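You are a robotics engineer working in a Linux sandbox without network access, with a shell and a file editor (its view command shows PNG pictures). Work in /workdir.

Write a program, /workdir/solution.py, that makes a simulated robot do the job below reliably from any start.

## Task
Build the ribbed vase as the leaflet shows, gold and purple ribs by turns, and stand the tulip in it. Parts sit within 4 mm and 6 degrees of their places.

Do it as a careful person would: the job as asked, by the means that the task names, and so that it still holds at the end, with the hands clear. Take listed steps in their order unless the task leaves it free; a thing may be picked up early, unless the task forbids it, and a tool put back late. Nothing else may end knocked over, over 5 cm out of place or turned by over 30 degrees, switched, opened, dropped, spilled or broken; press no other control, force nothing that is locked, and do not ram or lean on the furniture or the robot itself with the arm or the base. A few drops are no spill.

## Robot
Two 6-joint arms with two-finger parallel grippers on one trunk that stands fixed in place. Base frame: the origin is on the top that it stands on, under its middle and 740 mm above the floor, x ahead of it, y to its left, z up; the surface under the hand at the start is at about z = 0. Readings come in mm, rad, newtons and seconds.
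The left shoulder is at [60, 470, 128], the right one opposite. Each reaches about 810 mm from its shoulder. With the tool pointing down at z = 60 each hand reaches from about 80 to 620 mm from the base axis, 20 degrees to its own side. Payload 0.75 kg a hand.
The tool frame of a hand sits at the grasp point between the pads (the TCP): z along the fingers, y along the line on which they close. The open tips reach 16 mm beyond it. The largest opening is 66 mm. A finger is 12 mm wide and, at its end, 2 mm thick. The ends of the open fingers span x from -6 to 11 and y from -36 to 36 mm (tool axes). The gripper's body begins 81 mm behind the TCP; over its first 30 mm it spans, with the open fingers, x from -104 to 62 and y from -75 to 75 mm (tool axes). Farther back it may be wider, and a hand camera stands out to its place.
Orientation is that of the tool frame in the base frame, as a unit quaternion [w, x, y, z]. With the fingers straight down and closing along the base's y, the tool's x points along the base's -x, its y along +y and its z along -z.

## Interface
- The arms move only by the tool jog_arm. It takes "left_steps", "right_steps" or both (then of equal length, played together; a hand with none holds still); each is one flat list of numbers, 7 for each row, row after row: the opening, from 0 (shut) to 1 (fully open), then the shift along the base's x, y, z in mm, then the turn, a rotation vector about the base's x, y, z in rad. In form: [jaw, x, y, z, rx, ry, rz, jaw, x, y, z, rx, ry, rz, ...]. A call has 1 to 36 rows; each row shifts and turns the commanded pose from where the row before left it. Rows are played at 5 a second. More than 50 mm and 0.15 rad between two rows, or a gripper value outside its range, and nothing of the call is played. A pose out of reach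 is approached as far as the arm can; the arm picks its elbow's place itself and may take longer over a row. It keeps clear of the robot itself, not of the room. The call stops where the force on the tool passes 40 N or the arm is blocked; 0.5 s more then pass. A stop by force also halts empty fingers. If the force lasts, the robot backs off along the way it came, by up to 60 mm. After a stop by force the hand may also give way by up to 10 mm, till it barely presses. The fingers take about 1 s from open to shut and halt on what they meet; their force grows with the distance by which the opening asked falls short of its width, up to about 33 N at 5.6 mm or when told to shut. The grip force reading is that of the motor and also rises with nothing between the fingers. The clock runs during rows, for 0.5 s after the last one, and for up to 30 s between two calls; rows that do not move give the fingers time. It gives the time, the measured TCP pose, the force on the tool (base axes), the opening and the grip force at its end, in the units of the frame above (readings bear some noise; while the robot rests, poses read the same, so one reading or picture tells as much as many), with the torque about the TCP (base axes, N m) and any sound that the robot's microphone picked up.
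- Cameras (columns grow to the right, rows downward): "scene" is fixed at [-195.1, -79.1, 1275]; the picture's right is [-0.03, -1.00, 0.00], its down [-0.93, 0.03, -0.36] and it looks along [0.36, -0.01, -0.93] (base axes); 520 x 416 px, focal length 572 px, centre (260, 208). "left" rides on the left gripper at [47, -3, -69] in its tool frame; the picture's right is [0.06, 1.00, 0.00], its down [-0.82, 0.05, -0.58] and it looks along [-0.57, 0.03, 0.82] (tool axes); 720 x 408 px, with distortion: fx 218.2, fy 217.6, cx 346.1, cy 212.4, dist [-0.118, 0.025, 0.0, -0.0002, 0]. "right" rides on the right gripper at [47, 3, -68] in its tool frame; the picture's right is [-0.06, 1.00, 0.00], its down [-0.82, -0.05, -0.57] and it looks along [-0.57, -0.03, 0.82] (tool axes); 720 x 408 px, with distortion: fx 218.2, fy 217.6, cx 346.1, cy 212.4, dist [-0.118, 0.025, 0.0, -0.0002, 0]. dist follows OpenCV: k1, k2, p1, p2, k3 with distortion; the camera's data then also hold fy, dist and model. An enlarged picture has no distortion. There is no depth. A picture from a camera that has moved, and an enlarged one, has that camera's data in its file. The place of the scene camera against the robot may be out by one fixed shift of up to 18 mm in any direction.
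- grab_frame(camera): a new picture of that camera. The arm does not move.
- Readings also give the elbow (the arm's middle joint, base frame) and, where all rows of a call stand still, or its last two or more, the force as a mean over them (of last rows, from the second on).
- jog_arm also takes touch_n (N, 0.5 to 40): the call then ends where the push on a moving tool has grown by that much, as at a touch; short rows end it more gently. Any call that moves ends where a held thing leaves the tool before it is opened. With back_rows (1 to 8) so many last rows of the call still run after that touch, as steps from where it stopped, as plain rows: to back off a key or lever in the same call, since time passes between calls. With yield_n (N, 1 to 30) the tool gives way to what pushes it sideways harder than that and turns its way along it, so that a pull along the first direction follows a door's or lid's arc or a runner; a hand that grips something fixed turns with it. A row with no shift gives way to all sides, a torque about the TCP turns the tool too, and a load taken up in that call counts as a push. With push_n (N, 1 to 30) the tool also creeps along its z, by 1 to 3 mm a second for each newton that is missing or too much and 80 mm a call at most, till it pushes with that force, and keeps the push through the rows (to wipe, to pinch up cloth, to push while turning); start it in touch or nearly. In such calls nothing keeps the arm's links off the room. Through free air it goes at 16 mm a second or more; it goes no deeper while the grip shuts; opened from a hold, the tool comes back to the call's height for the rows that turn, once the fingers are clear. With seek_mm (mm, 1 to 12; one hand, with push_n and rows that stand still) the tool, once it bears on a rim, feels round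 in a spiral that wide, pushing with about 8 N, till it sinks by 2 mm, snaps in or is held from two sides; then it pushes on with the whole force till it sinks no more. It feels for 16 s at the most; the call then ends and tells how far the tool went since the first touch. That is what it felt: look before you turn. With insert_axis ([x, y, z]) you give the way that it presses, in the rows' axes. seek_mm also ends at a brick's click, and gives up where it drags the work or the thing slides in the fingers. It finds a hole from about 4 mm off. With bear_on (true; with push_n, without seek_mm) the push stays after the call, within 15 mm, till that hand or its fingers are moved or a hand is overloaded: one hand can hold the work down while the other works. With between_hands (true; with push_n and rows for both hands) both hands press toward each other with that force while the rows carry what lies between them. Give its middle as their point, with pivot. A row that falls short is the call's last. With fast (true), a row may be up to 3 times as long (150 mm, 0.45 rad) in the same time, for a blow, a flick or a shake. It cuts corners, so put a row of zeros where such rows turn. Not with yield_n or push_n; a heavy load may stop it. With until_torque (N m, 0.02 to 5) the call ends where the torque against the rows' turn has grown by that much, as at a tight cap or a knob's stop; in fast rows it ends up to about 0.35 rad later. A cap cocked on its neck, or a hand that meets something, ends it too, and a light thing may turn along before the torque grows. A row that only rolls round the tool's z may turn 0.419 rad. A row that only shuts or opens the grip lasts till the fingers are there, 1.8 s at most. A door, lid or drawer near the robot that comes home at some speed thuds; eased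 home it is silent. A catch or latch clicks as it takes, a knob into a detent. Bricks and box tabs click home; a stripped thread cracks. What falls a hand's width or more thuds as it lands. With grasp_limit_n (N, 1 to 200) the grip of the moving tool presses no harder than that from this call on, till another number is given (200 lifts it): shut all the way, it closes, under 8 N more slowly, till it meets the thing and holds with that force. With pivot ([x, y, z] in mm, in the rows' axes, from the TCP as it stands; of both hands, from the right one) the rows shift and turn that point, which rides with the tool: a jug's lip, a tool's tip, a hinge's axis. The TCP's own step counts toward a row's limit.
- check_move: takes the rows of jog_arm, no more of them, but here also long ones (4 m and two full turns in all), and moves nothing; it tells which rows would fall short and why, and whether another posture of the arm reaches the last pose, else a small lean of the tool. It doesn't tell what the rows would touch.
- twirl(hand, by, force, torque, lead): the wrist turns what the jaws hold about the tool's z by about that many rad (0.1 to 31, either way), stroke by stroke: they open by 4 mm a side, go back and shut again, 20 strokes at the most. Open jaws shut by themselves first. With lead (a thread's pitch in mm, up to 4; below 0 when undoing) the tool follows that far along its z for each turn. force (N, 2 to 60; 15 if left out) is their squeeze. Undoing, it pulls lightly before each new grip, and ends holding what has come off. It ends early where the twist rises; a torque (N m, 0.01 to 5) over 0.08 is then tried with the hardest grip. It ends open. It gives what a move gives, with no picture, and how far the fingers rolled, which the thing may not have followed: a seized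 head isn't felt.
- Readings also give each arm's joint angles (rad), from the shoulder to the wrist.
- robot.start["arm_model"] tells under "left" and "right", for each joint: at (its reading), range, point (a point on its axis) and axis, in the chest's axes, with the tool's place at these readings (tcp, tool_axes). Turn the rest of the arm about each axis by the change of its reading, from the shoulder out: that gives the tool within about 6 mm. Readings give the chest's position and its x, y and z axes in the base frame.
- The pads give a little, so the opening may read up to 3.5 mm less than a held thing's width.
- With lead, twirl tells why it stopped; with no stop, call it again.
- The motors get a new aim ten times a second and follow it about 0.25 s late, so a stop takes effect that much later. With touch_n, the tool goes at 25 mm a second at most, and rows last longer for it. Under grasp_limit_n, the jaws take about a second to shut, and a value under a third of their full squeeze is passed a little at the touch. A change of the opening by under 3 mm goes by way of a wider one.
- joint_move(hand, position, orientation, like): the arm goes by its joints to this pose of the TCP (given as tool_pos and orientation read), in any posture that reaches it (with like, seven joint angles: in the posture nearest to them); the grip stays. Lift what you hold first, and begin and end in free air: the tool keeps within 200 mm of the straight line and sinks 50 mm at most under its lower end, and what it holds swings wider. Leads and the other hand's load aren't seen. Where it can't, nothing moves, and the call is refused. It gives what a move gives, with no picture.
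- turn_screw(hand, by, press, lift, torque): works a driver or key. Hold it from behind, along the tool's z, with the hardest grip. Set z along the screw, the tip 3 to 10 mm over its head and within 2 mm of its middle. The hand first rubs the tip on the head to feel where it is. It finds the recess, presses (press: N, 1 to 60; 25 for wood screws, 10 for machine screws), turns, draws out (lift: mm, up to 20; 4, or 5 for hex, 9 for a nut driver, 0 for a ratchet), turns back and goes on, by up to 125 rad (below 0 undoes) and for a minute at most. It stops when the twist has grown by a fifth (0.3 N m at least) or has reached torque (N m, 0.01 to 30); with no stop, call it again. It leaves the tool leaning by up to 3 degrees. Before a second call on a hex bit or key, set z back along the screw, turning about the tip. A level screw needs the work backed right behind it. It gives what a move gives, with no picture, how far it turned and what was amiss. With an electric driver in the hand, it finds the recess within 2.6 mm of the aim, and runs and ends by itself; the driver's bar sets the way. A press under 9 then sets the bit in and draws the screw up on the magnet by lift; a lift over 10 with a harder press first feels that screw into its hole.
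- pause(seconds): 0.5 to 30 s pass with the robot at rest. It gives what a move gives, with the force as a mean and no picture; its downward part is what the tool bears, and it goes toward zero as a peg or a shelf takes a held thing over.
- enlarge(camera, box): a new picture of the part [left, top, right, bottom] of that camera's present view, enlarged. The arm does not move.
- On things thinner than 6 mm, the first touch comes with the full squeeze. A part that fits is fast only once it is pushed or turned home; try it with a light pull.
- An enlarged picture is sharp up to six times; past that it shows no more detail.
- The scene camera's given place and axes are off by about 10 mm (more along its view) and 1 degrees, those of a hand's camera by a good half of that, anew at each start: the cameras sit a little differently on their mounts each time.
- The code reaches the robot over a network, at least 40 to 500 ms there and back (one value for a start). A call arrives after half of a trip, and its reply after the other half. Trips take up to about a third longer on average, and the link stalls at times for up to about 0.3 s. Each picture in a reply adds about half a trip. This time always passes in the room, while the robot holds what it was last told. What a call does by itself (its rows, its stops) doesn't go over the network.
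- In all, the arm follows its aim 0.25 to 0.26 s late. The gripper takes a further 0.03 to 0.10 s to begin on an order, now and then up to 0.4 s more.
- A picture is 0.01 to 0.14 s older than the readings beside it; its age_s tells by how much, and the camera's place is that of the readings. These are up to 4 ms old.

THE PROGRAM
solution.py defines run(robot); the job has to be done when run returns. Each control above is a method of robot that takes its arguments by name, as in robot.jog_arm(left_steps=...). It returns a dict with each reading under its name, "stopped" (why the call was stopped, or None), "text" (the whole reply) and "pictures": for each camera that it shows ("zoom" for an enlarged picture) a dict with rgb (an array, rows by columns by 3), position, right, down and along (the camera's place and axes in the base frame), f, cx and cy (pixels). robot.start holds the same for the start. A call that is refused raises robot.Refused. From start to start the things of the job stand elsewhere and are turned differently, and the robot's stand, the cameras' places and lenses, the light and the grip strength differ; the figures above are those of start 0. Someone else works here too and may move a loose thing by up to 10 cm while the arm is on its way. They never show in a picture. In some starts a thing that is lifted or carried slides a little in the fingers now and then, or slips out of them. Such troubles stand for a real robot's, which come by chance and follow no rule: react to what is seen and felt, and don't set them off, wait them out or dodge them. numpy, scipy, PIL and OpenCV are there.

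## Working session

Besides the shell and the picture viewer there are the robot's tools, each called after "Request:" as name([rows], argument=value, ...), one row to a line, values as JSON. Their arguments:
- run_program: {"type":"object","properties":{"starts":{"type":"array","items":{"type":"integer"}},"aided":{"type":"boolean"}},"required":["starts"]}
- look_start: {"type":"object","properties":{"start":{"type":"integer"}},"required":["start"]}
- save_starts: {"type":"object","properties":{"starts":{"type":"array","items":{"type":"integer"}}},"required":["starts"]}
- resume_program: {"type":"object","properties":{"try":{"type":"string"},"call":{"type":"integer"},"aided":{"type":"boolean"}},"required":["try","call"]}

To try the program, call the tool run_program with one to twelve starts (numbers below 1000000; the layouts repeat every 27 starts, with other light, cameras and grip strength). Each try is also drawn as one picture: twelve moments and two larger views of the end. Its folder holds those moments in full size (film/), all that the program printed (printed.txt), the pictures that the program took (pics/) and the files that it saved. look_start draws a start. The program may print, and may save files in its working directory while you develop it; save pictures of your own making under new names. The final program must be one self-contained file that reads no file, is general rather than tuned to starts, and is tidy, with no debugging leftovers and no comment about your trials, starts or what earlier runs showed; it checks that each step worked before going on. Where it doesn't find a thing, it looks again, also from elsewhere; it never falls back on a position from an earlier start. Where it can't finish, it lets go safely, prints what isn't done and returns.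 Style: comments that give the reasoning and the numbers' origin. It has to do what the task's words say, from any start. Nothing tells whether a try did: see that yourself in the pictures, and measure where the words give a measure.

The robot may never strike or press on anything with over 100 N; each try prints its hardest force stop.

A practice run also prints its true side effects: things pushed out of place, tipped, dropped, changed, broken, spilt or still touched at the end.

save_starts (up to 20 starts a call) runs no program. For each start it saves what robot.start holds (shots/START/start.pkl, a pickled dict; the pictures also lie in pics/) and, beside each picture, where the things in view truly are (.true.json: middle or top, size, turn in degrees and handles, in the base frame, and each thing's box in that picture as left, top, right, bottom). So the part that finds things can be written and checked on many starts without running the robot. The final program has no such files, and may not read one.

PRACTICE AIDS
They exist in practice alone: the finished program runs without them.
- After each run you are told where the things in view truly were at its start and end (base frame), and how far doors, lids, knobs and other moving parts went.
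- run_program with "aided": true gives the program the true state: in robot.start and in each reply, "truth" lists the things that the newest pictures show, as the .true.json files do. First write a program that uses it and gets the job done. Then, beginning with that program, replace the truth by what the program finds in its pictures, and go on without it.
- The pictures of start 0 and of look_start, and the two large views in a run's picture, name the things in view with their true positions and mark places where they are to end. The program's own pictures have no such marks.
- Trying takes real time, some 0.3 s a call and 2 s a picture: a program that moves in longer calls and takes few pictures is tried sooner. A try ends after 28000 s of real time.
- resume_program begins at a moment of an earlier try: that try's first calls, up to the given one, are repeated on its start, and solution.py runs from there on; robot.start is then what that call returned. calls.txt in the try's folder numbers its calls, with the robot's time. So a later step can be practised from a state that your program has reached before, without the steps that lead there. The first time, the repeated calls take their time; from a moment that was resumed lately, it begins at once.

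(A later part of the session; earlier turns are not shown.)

```bash
cd /workdir && ls -la . src dev runs && wc -l src/* dev/*.py && cat src/a_base.py
```

```text
.:
total 68
drwxr-xr-x  9 agent agent  4096 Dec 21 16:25 .
drwxr-xr-x 22 root  root   4096 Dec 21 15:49 ..
drwxr-xr-x  2 agent agent  4096 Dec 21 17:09 __pycache__
drwxr-xr-x  2 agent agent  4096 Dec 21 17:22 dev
drwxr-xr-x  2 agent agent  4096 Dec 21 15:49 pics
drwxr-xr-x 25 agent agent  4096 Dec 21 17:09 runs
drwxr-xr-x 42 agent agent  4096 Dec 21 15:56 shots
-rw-r--r--  1 agent agent 31810 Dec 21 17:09 solution.py
drwxr-xr-x  2 agent agent  4096 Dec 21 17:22 src
drwxr-xr-x  3 agent agent  4096 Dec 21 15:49 start0

dev:
total 88
drwxr-xr-x 2 agent agent 4096 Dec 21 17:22 .
drwxr-xr-x 9 agent agent 4096 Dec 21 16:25 ..
-rwxr-xr-x 1 agent agent  206 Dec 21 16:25 build.sh
-rw-r--r-- 1 agent agent 1546 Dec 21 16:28 env.py
-rw-r--r-- 1 agent agent 3289 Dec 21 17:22 fake.py
-rw-r--r-- 1 agent agent 1280 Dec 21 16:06 kin.py
-rw-r--r-- 1 agent agent  748 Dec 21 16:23 layouts.py
-rw-r--r-- 1 agent agent  617 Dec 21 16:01 mont.py
-rw-r--r-- 1 agent agent  322 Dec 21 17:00 p0.py
-rw-r--r-- 1 agent agent 4141 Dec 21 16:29 p1.py
-rw-r--r-- 1 agent agent 1464 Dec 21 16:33 p2.py
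-rw-r--r-- 1 agent agent 2840 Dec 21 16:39 p3.py
-rw-r--r-- 1 agent agent 1551 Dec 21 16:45 p4.py
-rw-r--r-- 1 agent agent 1300 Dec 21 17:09 p5.py
-rw-r--r-- 1 agent agent  971 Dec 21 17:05 p6.py
-rw-r--r-- 1 agent agent 1897 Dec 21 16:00 probe_base.py
-rw-r--r-- 1 agent agent  859 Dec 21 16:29 replay.py
-rw-r--r-- 1 agent agent  768 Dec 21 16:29 tail.py
-rw-r--r-- 1 agent agent 1730 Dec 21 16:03 v0.py
-rw-r--r-- 1 agent agent 5412 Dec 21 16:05 v1.py

runs:
total 100
drwxr-xr-x 25 agent agent 4096 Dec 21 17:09 .
drwxr-xr-x  9 agent agent 4096 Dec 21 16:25 ..
drwxr-xr-x  4 agent agent 4096 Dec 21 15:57 003_start3
drwxr-xr-x  3 agent agent 4096 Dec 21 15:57 004_start3
drwxr-xr-x  4 agent agent 4096 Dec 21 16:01 005_start3
drwxr-xr-x  4 agent agent 4096 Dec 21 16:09 006_start11
drwxr-xr-x  4 agent agent 4096 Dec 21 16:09 006_start2
drwxr-xr-x  4 agent agent 4096 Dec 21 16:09 006_start6
drwxr-xr-x  4 agent agent 4096 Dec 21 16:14 007_start2
drwxr-xr-x  4 agent agent 4096 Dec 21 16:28 008_start2
drwxr-xr-x  4 agent agent 4096 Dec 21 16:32 009_start2
drwxr-xr-x  4 agent agent 4096 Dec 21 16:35 010_start2
drwxr-xr-x  4 agent agent 4096 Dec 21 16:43 011_start2
drwxr-xr-x  4 agent agent 4096 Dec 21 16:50 012_start2
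drwxr-xr-x  4 agent agent 4096 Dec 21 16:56 013_start11
drwxr-xr-x  4 agent agent 4096 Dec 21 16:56 013_start14
drwxr-xr-x  4 agent agent 4096 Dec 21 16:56 013_start2
drwxr-xr-x  4 agent agent 4096 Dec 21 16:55 013_start6
drwxr-xr-x  4 agent agent 4096 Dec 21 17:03 014_start11
drwxr-xr-x  4 agent agent 4096 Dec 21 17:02 014_start2
drwxr-xr-x  4 agent agent 4096 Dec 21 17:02 014_start6
drwxr-xr-x  4 agent agent 4096 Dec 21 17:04 015_start2
drwxr-xr-x  4 agent agent 4096 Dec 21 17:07 016_start2
drwxr-xr-x  4 agent agent 4096 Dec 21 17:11 017_start11
drwxr-xr-x  4 agent agent 4096 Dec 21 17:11 017_start6

src:
total 92
drwxr-xr-x 2 agent agent  4096 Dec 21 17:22 .
drwxr-xr-x 9 agent agent  4096 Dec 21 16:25 ..
-rw-r--r-- 1 agent agent 12312 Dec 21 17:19 a_base.py
-rw-r--r-- 1 agent agent 17228 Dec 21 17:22 b_arm.py
-rw-r--r-- 1 agent agent 12296 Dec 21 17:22 c_world.py
-rw-r--r-- 1 agent agent  7871 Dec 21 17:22 d_see.py
-rw-r--r-- 1 agent agent 24090 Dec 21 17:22 e_job.py
   290 src/a_base.py
   343 src/b_arm.py
   241 src/c_world.py
   133 src/d_see.py
   495 src/e_job.py
    26 dev/env.py
    54 dev/fake.py
    27 dev/kin.py
    18 dev/layouts.py
    12 dev/mont.py
     8 dev/p0.py
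    85 dev/p1.py
    24 dev/p2.py
    52 dev/p3.py
    23 dev/p4.py
    23 dev/p5.py
    18 dev/p6.py
    36 dev/probe_base.py
    21 dev/replay.py
    20 dev/tail.py
    37 dev/v0.py
   106 dev/v1.py
  2092 total
"""Build the ribbed vase and stand the tulip in it."""
import functools
import itertools
import math
from collections import namedtuple

import cv2
import numpy as np
from scipy import ndimage as ndi
from scipy.sparse.csgraph import dijkstra
from scipy.spatial import ConvexHull
from scipy.spatial.transform import Rotation

BOARD_Z = 8.0
BOARD_BOX = (-115.0, 165.0, -320.0, 320.0)
PITCH = 20.0
GRID_ORIGIN = np.array([5.0, 0.0])
FOOT_R, FOOT_TOP = 64.0, 30.0
EX, EY, EZ = np.eye(3)
DOWN = np.diag([-1.0, 1.0, -1.0])


class Trouble(Exception):
    """A step that cannot be finished."""


# ---------------------------------------------------------------- geometry

def vec(*parts):
    return np.hstack(parts).astype(float)


def unit(a):
    return a / np.maximum(np.linalg.norm(a, axis=-1, keepdims=True), 1e-12)


def norm(a):
    return float(np.linalg.norm(a))


def turn(w):
    return cv2.Rodrigues(np.asarray(w, float))[0]


def rotvec(R):
    return Rotation.from_matrix(R).as_rotvec()


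def about(axis, degrees):
    return turn(axis * math.radians(degrees))


def heading(degrees):
    return vec(math.cos(math.radians(degrees)), math.sin(math.radians(degrees)), 0)


def wrap(angle, period=2 * math.pi):
    return (angle + period / 2) % period - period / 2


class Pose:
    """A rigid frame: its origin p and its axes, the columns of R."""

    def __init__(self, p=(0, 0, 0), R=np.eye(3)):
        self.p, self.R = np.array(p, float), np.array(R, float)

    def __matmul__(self, other):
        return Pose(self.p + self.R @ other.p, self.R @ other.R)

    def __call__(self, points):
        return np.asarray(points, float) @ self.R.T + self.p

    def inv(self):
        return Pose(-self.R.T @ self.p, self.R.T)

    def shifted(self, *d):
        return Pose(self.p + vec(*d), self.R)

    def nudged(self, step):
        """Shifted by step[:3] and turned about its own origin by step[3:]."""
        return Pose(self.p + step[:3], turn(step[3:]) @ self.R)

    def to(self, other):
        """The step that nudges this frame onto the other."""
        return vec(other.p - self.p, rotvec(other.R @ self.R.T))


# ----------------------------------------------------------------- cameras

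class View:
    """A picture, its lens, and the pose from which it was taken."""

    def __init__(self, pic):
        self.rgb = np.asarray(pic["rgb"])
        self.size = np.array(self.rgb.shape[1::-1])
        self.f = vec(pic["f"], pic.get("fy", pic["f"]))
        # The given centre counts from the pixels' edges, arrays from their middles.
        self.centre = vec(pic["cx"], pic["cy"]) - 0.5
        self.dist = np.zeros(4) if pic.get("dist") is None else np.array(pic["dist"])[:4]
        u, _, vt = np.linalg.svd(np.array([pic["right"], pic["down"], pic["along"]], float).T)
        self.read = Pose(pic["position"], u @ vt)
        self.pose = self.read
        self.tool = None

    def _distort(self, xy):
        k1, k2, p1, p2 = self.dist
        x, y = xy[..., 0], xy[..., 1]
        r2 = x * x + y * y
        gain = 1 + k1 * r2 + k2 * r2 * r2
        return np.stack([x * gain + 2 * p1 * x * y + p2 * (r2 + 2 * x * x),
                         y * gain + 2 * p2 * x * y + p1 * (r2 + 2 * y * y)], -1)

    def pixels(self, points, pose=None):
        c = (pose or self.pose).inv()(points)
        return self._distort(c[..., :2] / np.maximum(c[..., 2:], 1.0)) * self.f + self.centre

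    def sights(self, uv):
        """Unit lines of sight through these pixels, in the camera's own axes."""
        seen = (np.asarray(uv, float) - self.centre) / self.f
        xy = seen.copy()
        for _ in range(12):
            xy += 0.8 * (seen - self._distort(xy))
        return unit(np.concatenate([xy, np.ones_like(xy[..., :1])], -1))

    def rays(self, uv):
        return self.sights(uv) @ self.pose.R.T

    def on_level(self, uv, z):
        rays = self.rays(uv)
        return self.pose.p + rays * ((z - self.pose.p[2]) / np.minimum(rays[..., 2:], -1e-3))

    def shows(self, uv, margin=2):
        return np.all((uv >= margin) & (uv <= self.size - 1 - margin), -1)

    def log_colours(self, blur):
        """Logarithms turn the light's strength and cast into mere offsets."""
        return np.log(cv2.GaussianBlur(self.rgb.astype(np.float32), (0, 0), blur) + 6)


def sample(image, uv):
    """Bilinear values of an image at pixel places of any shape."""
    flat = np.clip(uv.reshape(-1, 2), -1e4, 1e4)[:, ::-1].T
    if image.ndim == 2:
        return ndi.map_coordinates(image, flat, order=1, mode="nearest").reshape(uv.shape[:-1])
    return np.stack([sample(image[..., c], uv) for c in range(image.shape[2])], -1)


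# ------------------------------------------- the camera's place over the mat

def mat_mask(view):
    """The pixels that have the mat's teal, judged against this picture's own teal."""
    g = view.log_colours(1.0)
    green, blue, light = g[..., 1] - g[..., 0], g[..., 2] - g[..., 1], g.mean(2)
    seed = (green > 0.12) & (abs(blue) < 0.3) & (light > 3.1) & (light < 5.0)
    if seed.sum() < 300:
        return np.zeros(seed.shape, bool)
    green0 = np.percentile(green[seed], 65)
    seed &= green > 0.7 * green0
    blue0, light0 = np.median(blue[seed]), np.median(light[seed])
    return ((green > 0.55 * green0) & (abs(blue - blue0) < 0.14)
            & (light > light0 - 0.9) & (light < light0 + 0.6))


def grid_points(view, mat, sigma):
    """Points on the mat's pale lines: pixel places, directions and weights."""
    g = np.log(view.rgb.astype(np.float32).mean(2) + 6)
    gx, gy, xx, xy, yy = (ndi.gaussian_filter(g, sigma, order=o)
                          for o in ((0, 1), (1, 0), (0, 2), (1, 1), (2, 0)))
    spread = np.hypot((xx - yy) / 2, xy)
    across, along = (xx + yy) / 2 - spread, (xx + yy) / 2 + spread
    angle = 0.5 * np.arctan2(-2 * xy, yy - xx)
    nx, ny = np.cos(angle), np.sin(angle)
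    crest = -(gx * nx + gy * ny) / np.minimum(across, -1e-9)
    dx, dy, strength = crest * nx, crest * ny, -across * sigma ** 2
    ok = (ndi.binary_erosion(mat, iterations=int(2 * sigma + 0.5)) & (abs(dx) <= 0.5) & (abs(dy) <= 0.5)
          & (abs(along) < 0.5 * abs(across)) & (strength > 0.006))
    # Grain makes crests too, but only a line's neighbours share its direction.
    w = np.where(ok, strength, 0)
    c2, s2, total = (ndi.gaussian_filter(w * k, 2 * sigma) for k in (np.cos(2 * angle), np.sin(2 * angle), 1))
    smooth = 0.5 * np.arctan2(s2, c2)
    ok &= (np.hypot(c2, s2) > 0.6 * total) & (np.cos(2 * (smooth - angle)) > 0.6)
    rows, cols = np.nonzero(ok)
    best = np.argsort(-strength[ok])[:5000]
    uv = np.stack([cols + dx[ok], rows + dy[ok]], 1)[best]
    tangent = np.stack([-np.sin(smooth[ok]), np.cos(smooth[ok])], 1)[best]
    weight = strength[ok][best]
    return uv, tangent, np.minimum(weight / np.percentile(weight, 70), 1) if len(weight) else weight


def square_to_grid(R, sights, normals, weight):
    """Turn the camera till the lines run along the board's axes, wherever they lie.

    Gives the new axes, which coordinate each point's line fixes, and which points agree."""
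    index = np.arange(len(sights))
    for width in (0.2, 0.15, 0.1, 0.07, 0.05, 0.04, 0.04):
        n = normals @ R.T
        scale = np.sqrt(np.maximum(1 - (sights @ R.T)[:, :2] ** 2, 0.05))
        axis = np.argmin(abs(n[:, :2] / scale), 1)
        miss = (n[:, :2] / scale)[index, axis]
        J = np.cross(n, np.eye(3)[axis]) / scale[index, axis][:, None]
        Jw = J.T * (weight / (1 + (miss / width) ** 2) ** 2)
        R = turn(-np.linalg.solve(Jw @ J + 0.3 * np.eye(3), Jw @ miss)) @ R
    return R, 1 - axis, (abs(miss) < 0.2) & ((sights @ R.T)[:, 2] < -0.25)


def fit_grid(pose, sights, coord, weight, apart, focal):
    """Pull the points onto their nearest lines, on a patch that grows from one spot."""
    index = np.arange(len(sights))
    for width, reach in ((2, 50), (1.5, 60), (1.5, 80), (1, 110), (1, 150), (1, 220),
                         (1, 400), (0.7, 2000), (0.5, 2000), (0.5, 2000)):
        rays = sights @ pose.R.T
        length = (pose.p[2] - BOARD_Z) / np.maximum(-rays[:, 2], 0.05)
        off = wrap(pose.p[coord] + rays[index, coord] * length - GRID_ORIGIN[coord], PITCH)
        slope = np.eye(3)[coord]
        slope[:, 2] = rays[index, coord] / np.maximum(-rays[:, 2], 0.05)
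        per_mm = focal / (length * np.linalg.norm(slope, axis=1))
        miss = off * per_mm
        J = np.hstack([slope, np.cross(rays * length[:, None], slope)]) * per_mm[:, None]
        Jw = J.T * (weight / (1 + (miss / width) ** 2) ** 2 * (PITCH * per_mm > 4) * (apart < reach))
        info = Jw @ J
        pose = pose.nudged(-np.linalg.solve(info + np.diag([1e-2] * 3 + [3e3] * 3), Jw @ miss))
    return float(weight @ (abs(miss) < 0.5) / weight.sum()), pose, info


def misplaced_teal(view, mat, pose, shifts):
    """For each shift of the camera, the share of teal that would lie where no mat can show."""
    rows, cols = np.nonzero(ndi.binary_erosion(mat, iterations=2)[::3, ::3])
    step = max(1, len(rows) // 2500)
    rays = view.sights(3.0 * np.stack([cols, rows], 1)[::step]) @ pose.R.T
    rays = rays[rays[:, 2] < -0.15]
    eye = (pose.p + shifts)[:, None]
    low, high = (eye[..., :2] + rays[:, :2] * ((z - eye[..., 2:]) / rays[:, 2:]) for z in (BOARD_Z, FOOT_TOP))
    x, y = low[..., 0], low[..., 1]
    x0, x1, y0, y1 = BOARD_BOX
    wrong = (x < x0 - 2) | (x > x1 + 2) | (y < y0 - 2) | (y > y1 + 2)
    wrong |= (abs(x + 30) < 17) & (abs(abs(y) - 190) < 66)
    wrong |= ((abs(x - 100) < 18) & (abs(y - 150) < 18)) | ((abs(x - 100) < 15) & (abs(y + 140) < 15))
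    wrong |= np.minimum(np.hypot(x, y), np.linalg.norm(high, axis=-1)) < FOOT_R - 2
    return wrong.mean(1)


def locate_camera(view, guess, cells):
    """The camera's true pose over the mat and that pose's covariance, or None.

    The grid gives the pose but for whole squares; `cells` is how many squares the guess
    may be out, which the outlines of the mat and of the things on it then settle."""
    mat = mat_mask(view)
    height = guess.p[2] - BOARD_Z
    sigma = float(np.clip(0.4 * view.f[0] / max(height, 50), 1, 3))
    uv, tangent, weight = grid_points(view, mat, sigma)
    if len(uv) < 150:
        return None
    sights = view.sights(uv)
    R, coord, keep = square_to_grid(guess.R, sights, unit(np.cross(sights, view.sights(uv + tangent))), weight)
    if min((keep & (coord == 0)).sum(), (keep & (coord == 1)).sum()) < 50:
        return None
    sights, coord, weight = sights[keep], coord[keep], weight[keep]
    rays = sights @ R.T
    flat = rays[:, :2] / -rays[:, 2:]
    own = flat[np.arange(len(flat)), coord]
    spots = flat[::max(1, len(flat) // 40)]
    near = np.exp(-((spots[:, None] - flat) ** 2).sum(2) * (height / 70) ** 2) * weight * rays[:, 2] ** 2
    order = np.argsort(-np.minimum(near[:, coord == 0].sum(1), near[:, coord == 1].sum(1)))
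    best = (0.0, None, None)
    for spot in order[:25:5]:
        # Round one spot, the lines' spacing gives the height and their phase the place.
        heights = height + np.arange(-30.0, 31.0)
        waves = np.exp(2j * np.pi / PITCH * np.outer(heights, own)) * near[spot]
        sums = np.stack([waves[:, coord == k].sum(1) for k in (0, 1)], 1)
        k = np.argmax(abs(sums).sum(1))
        xy = guess.p[:2] + wrap(GRID_ORIGIN - np.angle(sums[k]) * PITCH / (2 * np.pi) - guess.p[:2], PITCH)
        apart = np.linalg.norm(flat - spots[spot], axis=1) * height
        fit = fit_grid(Pose(vec(xy, heights[k] + BOARD_Z), R), sights, coord, weight, apart, view.f[0] / sigma)
        best = max(best, fit, key=lambda f: f[0])
        if best[0] > 0.85:
            break
    share, pose, info = best
    if share < 0.75:
        return None
    pose = pose.shifted(np.round((guess.p - pose.p)[:2] / PITCH) * PITCH, 0)
    if cells:
        span = range(-cells, cells + 1)
        shifts = PITCH * np.array([(i, j, 0) for i in span for j in span])
        wrong = misplaced_teal(view, mat, pose, shifts)
        first, second = np.argsort(wrong)[:2]
        if wrong[second] - wrong[first] < 0.008:
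            return None
        pose = pose.shifted(shifts[first])
    # Neighbouring points share their errors, so each counts as good to 0.6 px only.
    return pose, 0.36 * np.linalg.inv(info + 1e-6 * np.eye(6))
```

```bash
cd /workdir && cat src/b_arm.py
```

```text
# -------------------------------------------------------------------- arms

# Two straight edges of an open finger's outline, as the hand camera sees it (tool axes,
# mirrored in y for the other finger): the finger's back, then the far edge of its pad.
FINGER_EDGES = np.array([[[8.2, 37.0, 14.5], [1.6, 63.0, -12.0]],
                         [[-5.1, 34.3, 5.5], [-18.1, 37.9, -30.0]]])
MAX_GAP = 66.0


def finger_edge_points(views, mount):
    """Lines of sight to points on the fingers' edges, each with its edge's two ends."""
    # The fingers are dark in every picture, while what lies behind them is bright in some.
    image = np.log(cv2.GaussianBlur(np.max([v.rgb.max(2) for v in views], 0).astype(np.float32), (0, 0), 0.8) + 10)
    view = views[0]
    ends = np.repeat(np.concatenate([FINGER_EDGES, FINGER_EDGES * [1, -1, 1]]), 12, 0)
    points = ends[:, 0] + np.tile(np.linspace(0, 1, 12), 4)[:, None] * (ends[:, 1] - ends[:, 0])
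    outward = unit(np.diff(view.pixels(ends, mount), axis=1)[:, 0])[:, ::-1] * [1, -1]
    outward *= np.repeat([1, -1, -1, 1], 12)[:, None]
    span = np.arange(-12.0, 12.1, 1.0)
    shifts = np.array(list(itertools.product(span, span, span[::2])))
    uv = view.pixels(points - shifts[:, None], mount)
    contrast = np.minimum(sample(image, uv + 2.5 * outward) - sample(image, uv - 2.5 * outward), 1.0)
    k = np.argmax(contrast.mean(1))
    steps = np.arange(-3.5, 3.6, 0.25)
    rise = np.maximum(np.diff(np.exp(sample(image, uv[k][:, None] + steps[:, None] * outward[:, None])), axis=1), 0) ** 2
    found = uv[k] + (rise @ (steps[1:] - 0.125) / (rise.sum(1) + 1e-9))[:, None] * outward
    good = contrast[k] > 0.35
    return (view.sights(found[good]), ends[good]) if good.mean() > 0.7 else None


class Arm:
    """One arm: its kinematics, the errors of its readings, and its motion.

    "Read" poses are those of the robot's readings, in the base frame. All others are true
    poses in the board's frame."""

    # The error model and how far each part may be out: the base's place and turn on the
    # board, five joints' zero points, their bending under the hand's weight, the camera's seat.
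    SPREAD = vec([300, 300, 1.5, 0.1], [0.015, 0.015, 0.05, 0.05, 0.05], [0.002, 0.003, 0.008, 0.008, 0.008],
                 [5, 5, 5], [0.008] * 3)

    # The motors' stiffness in N m per rad, from how the readings of force and pose go together.
    SERVO = vec(43, 125, 135, 10.4, 37, 30)
    # In rad: half of the dead band that friction gives each joint, and its sag for each unit of _weight.
    BAND = vec(0.004, 0.015, 0.008, 0.005, 0.005, 0.002)
    SAG = vec(0, -0.005, -0.003, 0, 0, 0)

    def __init__(self, link, side):
        self.link, self.side = link, side
        self.sign = 1 if side == "right" else -1
        model = link.state["arm_model"][side]
        points, at = np.array(model["point"]) + link.state["chest position"], model["at"]
        self.shoulder = points[1]
        upper = points[3] - points[1]
        self.lengths = norm(upper), norm(points[5] - points[3]), norm(np.subtract(model["tcp"], model["point"][5]))
        # Joints are counted here by the links' own directions; the upper arm is cranked.
        self.crank = math.atan2(norm(upper[:2]), upper[2]) - at[1]
        self.limits = np.sort([self._joints(r) for r in np.array(model["range"]).T], 0)
        # A nearly straight elbow or wrist makes small moves of the tool into wild ones of the joints.
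        self.limits[0, [2, 4]] = 0.3
        self.jaw = 1.0
        self.last_fix = self.teal = None
        self.errors = np.zeros(len(self.SPREAD))
        self.fixes, self.finger_points = [], None
        self.mounts = [self.read_pose().inv() @ View(link.state["pictures"][side]).read]
        self.read_mount = self.mounts[0]
        # At the start the arm has sunk to about three quarters of its sag.
        self.command = self.joints() + 0.75 * self._sag(self.joints())
        self.bias = np.zeros(6)

    # ---- readings

    def reading(self, name):
        return self.link.state[self.side + "_" + name]

    def read_pose(self):
        w, x, y, z = self.reading("orientation")
        return Pose(self.reading("tool_pos"), Rotation.from_quat([x, y, z, w]).as_matrix())

    def _joints(self, r):
        return vec(self.sign * r[0], r[1] + self.crank, r[3] - self.crank, self.sign * r[4], r[5], self.sign * r[6])

    def joints(self, read=None):
        """The joint angles; the pose is read more finely than they are."""
        coarse = self._joints(self.reading("joint angles"))
        fine = self.inverse(read or self.read_pose())
        return coarse if fine is None or abs(fine - coarse).max() > 0.02 else fine

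    def pose(self, q=None):
        """The tool's true pose; near the last fix on the grid, that fix mends what the model missed."""
        q = self.joints() if q is None else q
        pose = self.true_pose(q)
        if self.last_fix is not None:
            there, mend = self.last_fix
            pose = pose @ Pose().nudged(mend * math.exp(-(self.travel(q, there) / 200) ** 2))
        return pose

    def gap(self):
        return self.reading("finger_gap")

    # ---- kinematics

    def chain(self, q):
        """The tool's read pose, and a point on each joint's axis with that axis."""
        base = turn(EZ * q[0])
        fore = base @ turn(EY * (q[1] + q[2]))
        rolled = fore @ turn(EZ * q[3])
        R = rolled @ turn(EY * q[4]) @ turn(EZ * q[5])
        elbow = self.shoulder + base @ vec(math.sin(q[1]), 0, math.cos(q[1])) * self.lengths[0]
        wrist = elbow + fore[:, 2] * self.lengths[1]
        return (Pose(wrist + R[:, 2] * self.lengths[2], R),
                np.array([self.shoulder, self.shoulder, elbow, wrist, wrist, wrist]),
                np.array([EZ, base[:, 1], base[:, 1], fore[:, 2], rolled[:, 1], R[:, 2]]))

    def inverse(self, read):
        """Joint angles for a read pose, with the elbow up and the wrist bent as at the start; or None."""
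        l1, l2, l3 = self.lengths
        w = read.p - l3 * read.R[:, 2] - self.shoulder
        cos_bend = (w @ w - l1 * l1 - l2 * l2) / (2 * l1 * l2)
        if abs(cos_bend) >= 1:
            return None
        swing, bend = math.atan2(w[1], w[0]), math.acos(cos_bend)
        lean = math.atan2(norm(w[:2]), w[2]) - math.atan2(l2 * math.sin(bend), l1 + l2 * cos_bend)
        M = (turn(EZ * swing) @ turn(EY * (lean + bend))).T @ read.R
        roll, pitch = math.atan2(M[1, 2], M[0, 2]), math.acos(min(max(M[2, 2], -1), 1))
        return np.array([swing, lean, bend, roll, pitch, math.atan2(M[2, 1], -M[2, 0])])

    def _weight(self, q):
        """The pull of the hand's weight on each joint, as a lever in units of 100 mm."""
        tool, points, axes = self.chain(q)
        lever = tool((-15, 0, -110)) - points
        return (axes[:, 1] * lever[:, 0] - axes[:, 0] * lever[:, 1]) / 100

    def joint_errors(self, q, errors):
        return vec(0, errors[4:9] + errors[9:14] * self._weight(q)[1:])

    def base(self, errors=None):
        errors = self.errors if errors is None else errors
        return Pose(errors[:3], turn(EZ * errors[3]))

    def mount(self, errors=None):
        return self.read_mount.nudged((self.errors if errors is None else errors)[14:])

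    def true_pose(self, q, errors=None):
        errors = self.errors if errors is None else errors
        return self.base(errors) @ self.chain(q + self.joint_errors(q, errors))[0]

    def solve(self, pose, margin=0.1):
        """The joint readings at which the tool truly has this pose; None if out of reach."""
        q = self.inverse(self.base().inv() @ pose)
        if q is None:
            return None
        q = q - self.joint_errors(q, self.errors)
        return q if np.all((q > self.limits[0] + margin) & (q < self.limits[1] - margin)) else None

    # ---- calibration

    def learn(self, q, camera, covariance):
        """Refit the error model with one more true pose of the camera."""
        # The model itself holds to about 0.2 mm and 0.03 degrees.
        root = np.linalg.cholesky(np.linalg.inv(covariance + np.diag([0.2 ** 2] * 3 + [0.0005 ** 2] * 3))).T
        if not self.fixes:
            self.errors[:2] += (camera.p - (self.true_pose(q) @ self.mount()).p)[:2]
        self.fixes.append((q, self._weight(q), camera, root))
        self.refit()

    def refit(self):
        for _ in range(3):
            e = self.errors
            H, g = np.diag(self.SPREAD ** -2), -e * self.SPREAD ** -2
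            base, mount = self.base(), self.mount()
            for q, weight, camera, root in self.fixes:
                tool, points, axes = self.chain(q + vec(0, e[4:9] + e[9:14] * weight[1:]))
                tool, points, axes = base @ tool, base(points), axes @ base.R.T
                seen = tool @ mount
                by_joint = np.hstack([np.cross(axes, seen.p - points), axes])[1:].T
                J = root @ np.column_stack([np.eye(6)[:, :3], vec(np.cross(EZ, seen.p - base.p), EZ), by_joint,
                                            by_joint * weight[1:], np.kron(np.eye(2), tool.R)])
                miss = root @ seen.to(camera)
                trust = 1 / math.sqrt(1 + miss @ miss / 12)
                H, g = H + trust * J.T @ J, g + trust * J.T @ miss
            if self.finger_points is not None:
                miss = self._finger_miss(e)
                J = np.stack([(self._finger_miss(e + 1e-4 * d) - miss) / 1e-4 for d in np.eye(len(e))[14:]], 1)
                Jw = J.T / (1 + (miss / 0.4) ** 2)
                H[14:, 14:] += Jw @ J
                g[14:] -= Jw @ miss
            self.errors = e + np.linalg.solve(H, g)

    def _finger_miss(self, errors):
        """How far the finger edges' points lie off the model; a whole edge is good to about 1 px."""
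        sights, ends = self.finger_points
        mount = self.mount(errors)
        normal = unit(np.cross(ends[:, 0] - mount.p, ends[:, 1] - mount.p))
        return (sights @ mount.R.T * normal).sum(1) * 70

    def look(self, box=None, cells=0):
        """Take a picture. Its pose comes from the mat's grid if that shows, else from the model."""
        if box is None:
            view = View(self.link.call("grab_frame", camera=self.side)["pictures"][self.side])
        else:
            view = View(self.link.call("enlarge", camera=self.side, box=box)["pictures"]["zoom"])
        return self.place_view(view, cells)

    def place_view(self, view, cells=0):
        if not self.finger_points and len(self.mounts) < 8:
            self.mounts.append(self.read_pose().inv() @ view.read)
            self.read_mount = self.mounts[0].nudged(np.mean([self.mounts[0].to(m) for m in self.mounts], 0))
        q = self.joints(view.read @ self.read_mount.inv())
        guess = self.true_pose(q) @ self.mount()
        fix = locate_camera(view, guess, cells)
        view.fixed = fix is not None and (cells > 0 or norm(fix[0].p - guess.p) < 7)
        if view.fixed:
            self.learn(q, *fix)
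            # Where the grid says little, as along the line of sight, the model fills in.
            guess, loose = self.true_pose(q) @ self.mount(), np.diag([0.5 ** 2] * 3 + [0.002 ** 2] * 3)
            seen = guess.nudged(loose @ np.linalg.solve(loose + fix[1], guess.to(fix[0])))
            self.last_fix = q, Pose().to(self.true_pose(q).inv() @ seen @ self.mount().inv())
        view.tool, view.teal = self.pose(q), self.teal
        view.pose = view.tool @ self.mount()
        return view

    # ---- motion

    def _sag(self, q):
        """How far the command must lie above the joints to carry the arm's weight."""
        return self.SAG * self._weight(q)

    def anchor(self):
        """Find the command again after a stop has changed it: the motors' torques tell the lag."""
        q = self.joints()
        _, points, axes = self.chain(q)
        lever = (points[3] - points) / 1000
        torques = -(axes * (self.reading("torque") + np.cross(lever, self.reading("wrist_force")))).sum(1)
        self.command = q + self._sag(q) + torques / self.SERVO
        self.bias = np.zeros(6)

    def rows_along(self, path):
        """A row for each set of joint angles, led by what each joint's friction takes.

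        The last rows let the arm come to rest and then take the lead off, or it would creep on."""
        q, commands = self.joints(), []
        for ahead in path:
            # A joint with little way to go is led by less than it needs to slide. It creeps
            # then, which is slow, but hardly feels the noise of the motors' aims.
            way = (ahead - q) * min(len(path), 4)
            lead = self.BAND * (0.65 * np.tanh(way / 0.0015) + 0.3 * np.tanh(way / 0.008))
            commands.append(ahead + self._sag(ahead) + self.bias + lead)
            q = ahead
        commands += [commands[-1]] * 3 + [commands[-1] - lead]
        poses = [self.chain(c)[0] for c in [self.command] + commands]
        self.command = commands[-1]
        return [vec(self.jaw, a.to(b)) for a, b in zip(poses, poses[1:])]

    def follow(self, path, free=True):
        return self.link.follow({self: path}, free)

    def set_jaw(self, gap, **options):
        self.jaw = float(np.clip(gap / MAX_GAP, 0, 1))
        self.link.call("jog_arm", **{self.side + "_steps": [self.jaw, 0, 0, 0, 0, 0, 0] * 2}, **options)

    def sweep(self, corners, speed=32.0):
        """Joint angles, row by row, through these corners; slow at the end, still at each corner."""
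        q, path = self.joints(), []
        for corner in corners:
            count = math.ceil(max(self.travel(q, corner) / speed, abs(corner - q)[1:].sum() / 0.2, 1))
            probe = [self.chain(q + t * (corner - q))[0] for t in np.linspace(0, 1, count + 1)]
            count = math.ceil(count * max(1, *(norm(a.to(b)[3:]) / 0.1 for a, b in zip(probe, probe[1:]))))
            steps = np.cumsum(vec(0.4, np.ones(count), 0.5, 0.2))
            path += [q + t * (corner - q) for t in steps / steps[-1]]
            q = corner
        return path

    @staticmethod
    def travel(q0, q1):
        """About how far the hand moves between two postures, from each joint's lever in mm."""
        return np.linalg.norm((q1 - q0) * vec(520, 480, 400, 260, 260, 110), axis=-1)

    def toward(self, q, goal, point=np.zeros(3)):
        """Joint angles near q for a tool pose, of which this point (tool axes) matters most."""
        for _ in range(4):
            tool, points, axes = self.chain(q + self.joint_errors(q, self.errors))
            base, here = self.base(), self.pose(q)
            J = np.hstack([np.cross(axes, tool(point) - points) @ base.R.T, 60 * axes @ base.R.T]).T
            miss = vec(goal(point) - here(point), 60 * here.to(goal)[3:])
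            q = q + np.linalg.solve(J.T @ J + 10 * np.eye(6), J.T @ miss)
        return q

    def glide(self, goal, speed=10.0, free=True):
        """Take the tool straight to a pose near by; speed is in mm a row."""
        q, here = self.joints(), self.pose()
        step = here.to(goal)
        count = max(1, math.ceil(max(norm(step[:3]), 200 * norm(step[3:])) / speed))
        shares = np.cumsum(vec(np.ones(count), [0.4] * (speed > 4 and count > 1)))
        path = []
        for share in shares / shares[-1]:
            q = self.toward(q, here.nudged(share * step))
            path.append(q)
        return self.follow(path, free)

    def settle(self, goal, point=np.zeros(3), within=0.5, tries=5):
        """Bring a point of the tool to its place in that pose; gives what is still missing."""
        for _ in range(tries):
            if norm((goal(point) - self.pose()(point)) * [1, 1, 0.4]) < within:
                break
            self.glide(goal, 4)
        return goal(point) - self.pose()(point)


class Link:
    """The robot, with its newest readings."""

    def __init__(self, robot):
        self.robot = robot
        self.state = dict(robot.start)

    def call(self, name, **arguments):
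        reply = getattr(self.robot, name)(**arguments)
        self.state.update(reply)
        return reply

    def follow(self, paths, free=True):
        """Move arms along their joint paths together; gives why they were cut short, or None.

        `free` says that they touch nothing, so that what they miss tells of their friction."""
        rows = {arm: arm.rows_along(path) for arm, path in paths.items()}
        count = max(map(len, rows.values()))
        rows = {arm: r + [vec(arm.jaw, np.zeros(6))] * (count - len(r)) for arm, r in rows.items()}
        # Long moves are split so that the last call has the rows that matter.
        for end in range(count % 36 or 36, count + 1, 36):
            reply = self.call("jog_arm", **{arm.side + "_steps": np.ravel(r[max(end - 36, 0):end]).tolist()
                                            for arm, r in rows.items()})
            stopped = reply["stopped"] or ("out of reach" if "out of reach" in reply["text"] else None)
            if stopped:
                for arm in paths:
                    arm.anchor()
                return stopped
        if free:
            for arm, path in paths.items():
                arm.bias += 0.45 * np.clip(path[-1] - arm.joints(), -0.01, 0.01)
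        return None
```

```bash
cd /workdir && cat src/c_world.py
```

```text
# ------------------------------------------------------------------ shapes

FAR = 40.0  # Gaps wider than this are all alike to the planner.


class Shape:
    """A solid made of convex pieces, each given by its corners."""

    def __init__(self, *pieces):
        self.pieces, planes, points = [], [], []
        for piece in pieces:
            hull = ConvexHull(piece)
            self.pieces.append(hull.points[hull.vertices])
            planes.append(np.unique(np.round(hull.equations, 4), axis=0))
            creased = abs(hull.equations[hull.neighbors, :3] - hull.equations[:, None, :3]).max(2) > 0.01
            for face, k in zip(*np.nonzero(creased & (hull.neighbors > np.arange(len(creased))[:, None]))):
                a, b = hull.points[np.delete(hull.simplices[face], k)]
                points.append(np.linspace(a, b, int(norm(b - a) / 9) + 2))
        self.planes, self.starts = np.vstack(planes), np.cumsum([0] + [len(p) for p in planes[:-1]])
        self.corners, self.points = np.vstack(self.pieces), np.unique(np.round(np.vstack(points), 1), axis=0)
        self.low, self.high = self.corners.min(0), self.corners.max(0)
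        self.centre, self.radius = (self.low + self.high) / 2, norm(self.high - self.low) / 2

    def distance(self, points):
        """The least distance of these points from the solid; below zero inside it."""
        points = points[np.all((points > self.low - FAR) & (points < self.high + FAR), 1)]
        heights = points @ self.planes[:, :3].T + self.planes[:, 3]
        return np.maximum.reduceat(heights, self.starts, 1).min(initial=FAR)

    def covers(self, eye, points, grown=0.0, reach=1.0):
        """Which lines from the eye meet the solid within `reach` times the way to their points."""
        rate = (points - eye) @ self.planes[:, :3].T
        at = (grown - self.planes @ vec(eye, 1)) / np.where(abs(rate) < 1e-9, 1e-9, rate)
        enter = np.maximum.reduceat(np.where(rate <= -1e-9, at, 0), self.starts, 1)
        leave = np.minimum.reduceat(np.where(rate > -1e-9, at, reach), self.starts, 1)
        # A piece round the eye is the camera's own housing.
        return np.any((enter > 0) & (enter < np.minimum(leave, reach)), 1)


def box(xs, ys, zs):
    return np.array(list(itertools.product(xs, ys, zs)), float)


def plate(outline, half):
    return np.array([(x, y, z) for x, z in outline for y in (-half, half)], float)


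def lathe(profile, sides=16, facets=None):
    """Corners of a turned piece, set a little out so that its mean radius is the given one."""
    grow = 1 + (math.pi / sides) ** 2 / 3
    return np.array([grow * r * heading(360 * k / sides) + z * EZ for r, z in profile for k in facets or range(sides)])


@functools.cache
def hand_shape(gap):
    """Fingers, rail, camera, drive block and motor in tool axes, as the other hand's camera measures them."""
    sections = (((-1, 9), (0, 2), 15.5), ((-8, 12), (0, 8), 0), ((-17, 17), (2.5, 20), -20),
                ((-25, 25), (4, 26), -35), ((-28, 28), (6, 27), -50), ((-24, 24), (7, 27), -80))
    finger = np.vstack([box(xs, ys, [z]) for xs, ys, z in sections]) + EY * gap / 2
    return Shape(finger, finger * [1, -1, 1], box((-25, 19), (-75, 75), (-98, -80)),
                 box((19, 64), (-20, 20), (-100, -66)), box((-110, -25), (-25, 25), (-138, -93)),
                 box((-40, 25), (-28, 28), (-215, -98)))


FOREARM = Shape(box((-35, 35), (-35, 35), (-300, 15)))


class Thing:
    def __init__(self, shape, pose=Pose()):
        self.shape, self.pose = shape, pose

    def middle(self):
        return self.pose(self.shape.centre)

    def gap_to(self, others):
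        """The clearance from the nearest of these: own edges against their faces, their corners against own."""
        least = FAR
        for other in others:
            seen = other.pose.inv() @ self.pose
            centre = seen(self.shape.centre)
            if norm(centre - np.clip(centre, other.shape.low, other.shape.high)) < self.shape.radius + least:
                least = min(least, other.shape.distance(seen(self.shape.points)),
                            self.shape.distance(seen.inv()(other.shape.corners)))
        return least


def hidden(eye, points, things, grown=1.5):
    covered = np.zeros(len(points), bool)
    for thing in things:
        back = thing.pose.inv()
        covered |= thing.shape.covers(back(eye), back(points), grown)
    return covered


# --------------------------------------------------------------- the parts

# `tool` is the tool's pose in the part's frame; the gaps are those to come in with, of the part
# itself and to let go with; `cost` ranks the ways to hold a part.
Grasp = namedtuple("Grasp", "tool opening width release cost")

# `face` is what of the shape has the colour; `tip` goes in first; `spins` leave the part looking
# the same; `lying` are the ways it rests on a level surface; it may fall the last bit by `drops`.
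Kind = namedtuple("Kind", "colour shape face tip spins lying grasps drops")


def pinches(spots, tilts, gaps, frame=np.eye(3)):
    """Grasps at (place, cost) spots; the fingers close along the frame's y and tilt about it."""
    return [Grasp(Pose(place, frame @ about(EY, tilt) @ DOWN @ about(EZ, flip)), *gaps, cost + tilt_cost)
            for place, cost in spots for tilt, tilt_cost in tilts for flip in (0, 180)]


def make_kinds():
    """The kit's parts, measured in enlarged pictures against the mat's grid; z is up in the vase."""
    one, round_ = [Pose()], [Pose(R=about(EZ, a)) for a in range(0, 360, 15)]

    # A rib's origin is over the middle of its tab, with x toward its belly.
    body = plate([(-22.5, 0), (14.3, 0), (23.5, 16), (29.5, 32), (32.5, 51), (29.5, 69), (22.5, 85), (10.5, 99),
                  (-2.5, 112), (-22.5, 112)], 2.5)
    horn = plate([(-22.5, 111), (-13.5, 111), (-13.5, 125), (-17, 131), (-22.5, 131)], 2.5)
    tab = plate([(-11, 1), (11, 1), (11, -12), (9.5, -15), (-9.5, -15), (-11, -12)], 2.5)
    # Held low and right over the tab, a push on the tab does not turn it in the fingers.
    grasps = pinches([((x, 0, h), abs(x) / 4 + (h - 60) / 12) for x in (0, 6) for h in (60, 70, 80, 90)],
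                     [(t, abs(t) / 25) for t in range(-45, 46, 15)], (26, 5.5, 17))
    # One that lies flat can only be taken across its width.
    for side in (90, -90):
        grasps += pinches([((5, -0.1 * side * back, 51 + 0.07 * back * 90), 6 + back) for back in (0.6, 0.9)],
                          [(35, 1), (45, 0), (55, 0)], (66, 55, 66), about(EZ, -side))
    flat = [Pose((0, 0, 3), about(EX, a)) for a in (90, -90)]
    rib = Kind(None, Shape(body, horn, tab), Shape(body, horn), -15 * EZ, one, flat, grasps, [0])

    shape = Shape(lathe([(12, 0), (12, 158)]))
    grasps = pinches([((0, 0, 158 - d), 2 - d / 8) for d in (8, 12, 16)],
                     [(30, 0), (45, 0), (60, 0.5), (75, 1.5)], (46, 24, 34))
    tube = Kind("teal", shape, shape, 0 * EZ, round_, [Pose((0, 0, 12), about(EX, 90))], grasps, [0, 4, 8])

    # The fingertips reach 15.5 beyond the TCP and have to stay above the collar's lower face.
    shape = Shape(*(lathe(box((23.5, 29.5), (0, 13), [0])[:, :2], 24, (k, k + 1)) for k in range(24)))
    grasps = pinches([((0, 0, 17.5), 0), ((0, 0, 19.5), 2)], [(0, 0)], (66, 59, 66))
    grasps += pinches([((0, 0, 17.5), 0), ((0, 0, 19.5), 2)], [(20, 1.5)], (66, 59, 66))
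    collar = Kind("yellow", shape, shape, 0 * EZ, round_, one, grasps, [0])

    head = lathe([(17 * math.sin(a), 199 - 23 * math.cos(a)) for a in np.radians(np.arange(15, 180, 25))], 12)
    shape = Shape(lathe([(4, 0), (4, 180)], 8), head)
    grasps = [g._replace(tool=g.tool @ Pose((0, 0, -back)), cost=g.cost + back / 4) for back in (1, 5, 9)
              for g in pinches([((0, 0, h), (164 - h) / 8) for h in (164, 156, 148)], [(70, 0.5), (90, 0)], (30, 8, 22))]
    tulip = Kind("tulip", shape, shape, 0 * EZ, round_, [Pose((0, 0, 4), about(EX, 86.3))], grasps, [12, 20, 28, 36, 44])
    return rib._replace(colour="gold"), rib._replace(colour="purple"), tube, collar, tulip


GOLD, PURPLE, TUBE, COLLAR, TULIP = make_kinds()

# A place for a part: its pose there, the heights over it at which the part enters something
# narrow, and from where it sets out (in the place's own axes).
Seat = namedtuple("Seat", "name pose entries gate")


class Part(Thing):
    def __init__(self, name, kind, seat=None):
        super().__init__(kind.shape, seat and seat.pose)
        self.name, self.kind, self.seat = name, kind, seat
        self.last_seen = np.zeros(3)


def rack_seat(y):
    return Seat(f"rack {y}", Pose((-30, y, 26), about(EZ, 0 if abs(y) == 190 else 180)), [15], vec(0, 0, 32))


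SLOT_RADIUS = 36.2
SLOT_ANGLES = range(30, 360, 60)
HOLDER = Seat("holder", Pose((100, 150, BOARD_Z)), [30], vec(0, 0, 48))
FLOOR = [Thing(Shape(box((-500, 700), (-800, 800), (-20, 0)))), Thing(Shape(box(BOARD_BOX[:2], BOARD_BOX[2:], (0, BOARD_Z))))]
FIXTURES = [Thing(Shape(piece)) for piece in (
    box((-52, -8), (122, 258), (0, 26)), box((-52, -8), (-258, -122), (0, 26)),  # racks
    box((79, 121), (129, 171), (0, 38)), box((82, 118), (-158, -122), (0, 43)),  # the tube's and the tulip's holders
    lathe([(FOOT_R, 0), (FOOT_R, FOOT_TOP)]))]
FIXTURES.append(Thing(Shape(*(box((64, 76), (-15, 15), (0, 22)) @ about(EZ, a) for a in (45, 135, 225, 315)))))
FOOT_HOLES = Shape(lathe([(12.4, -0.1), (12.4, 0)], 24),
                   *(box((24.95, 47.45), (-2.75, 2.75), (-0.1, 0)) @ about(EZ, a).T for a in SLOT_ANGLES))
# The leaflet leans back by 30 degrees from its lower edge; it is taken to be wider than the board.
LEAFLET = Shape(plate([(0, 0), (195, 0), (155, 268)], 380))
# The camera's pole and the arms' stands, in the base frame.
STANDS = Shape(lathe([(52, 0), (52, 25)]), lathe([(25, 0), (25, 1000)], 8),
               *(lathe([(108, 0), (108, 30), (75, 80)], 8) + (60, y, 0) for y in (470, -470)))


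# ------------------------------------------------------------------- paths

def limb(arm, q, gap):
    """An arm's hand and forearm at these joint angles."""
    tool, points, axes = arm.chain(q + arm.joint_errors(q, arm.errors))
    fore = Pose(points[3], np.column_stack([np.cross(axes[2], axes[3]), axes[2], axes[3]]))
    return [Thing(hand_shape(round(gap)), arm.base() @ tool), Thing(FOREARM, arm.base() @ fore)]


def route(arm, goal, clearance, margin=14.0):
    """Corners of a short joint path to the goal that keeps its distance from everything; or None.

    Random postures round the direct way are joined up, and only those legs are checked that
    the shortest way through them would use."""
    start, rng = arm.joints(), np.random.default_rng(0)
    nodes, ends = [start, goal], [(q, clearance(q) - 1.5) for q in (start, goal)]

    def spare(q):
        # Next to a tight start or goal, less than the margin has to do.
        return clearance(q) - min(margin, *(gap + 0.15 * arm.travel(q, end) for end, gap in ends))

    @functools.cache
    def is_free(i, j):
        length, done = arm.travel(nodes[i], nodes[j]), 3.0
        while done < length:
            room = spare(nodes[i] + (nodes[j] - nodes[i]) * done / length)
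            if room < 0:
                return False
            done += max(4.0, 0.7 * room)
        return True

    blocked = set()
    for scatter in (0.5, 0.7, 1.0, 1.0, 1.4, 1.4, 2.0):
        while True:
            cost = arm.travel(np.array(nodes)[:, None], np.array(nodes)) + 30
            for i, j in blocked:
                cost[i, j] = cost[j, i] = 0
            before = dijkstra(cost, indices=1, return_predecessors=True)[1]
            if before[0] < 0:
                break
            way = [0]
            while way[-1] != 1:
                way.append(int(before[way[-1]]))
            bad = next((leg for leg in zip(way, way[1:]) if not is_free(*sorted(leg))), None)
            if bad is None:
                return [nodes[i] for i in way[1:]]
            blocked.add(bad)
        for _ in range(30):
            q = start + np.clip(rng.uniform(-0.3, 1.3), 0, 1) * (goal - start)
            tool = arm.true_pose(q).nudged(scatter * vec(rng.normal(0, 45, 2), rng.uniform(-20, 130), rng.normal(0, 0.1, 3)))
            q = arm.solve(tool)
            if q is not None and spare(q) > 3:
                nodes.append(q)
    return None
```

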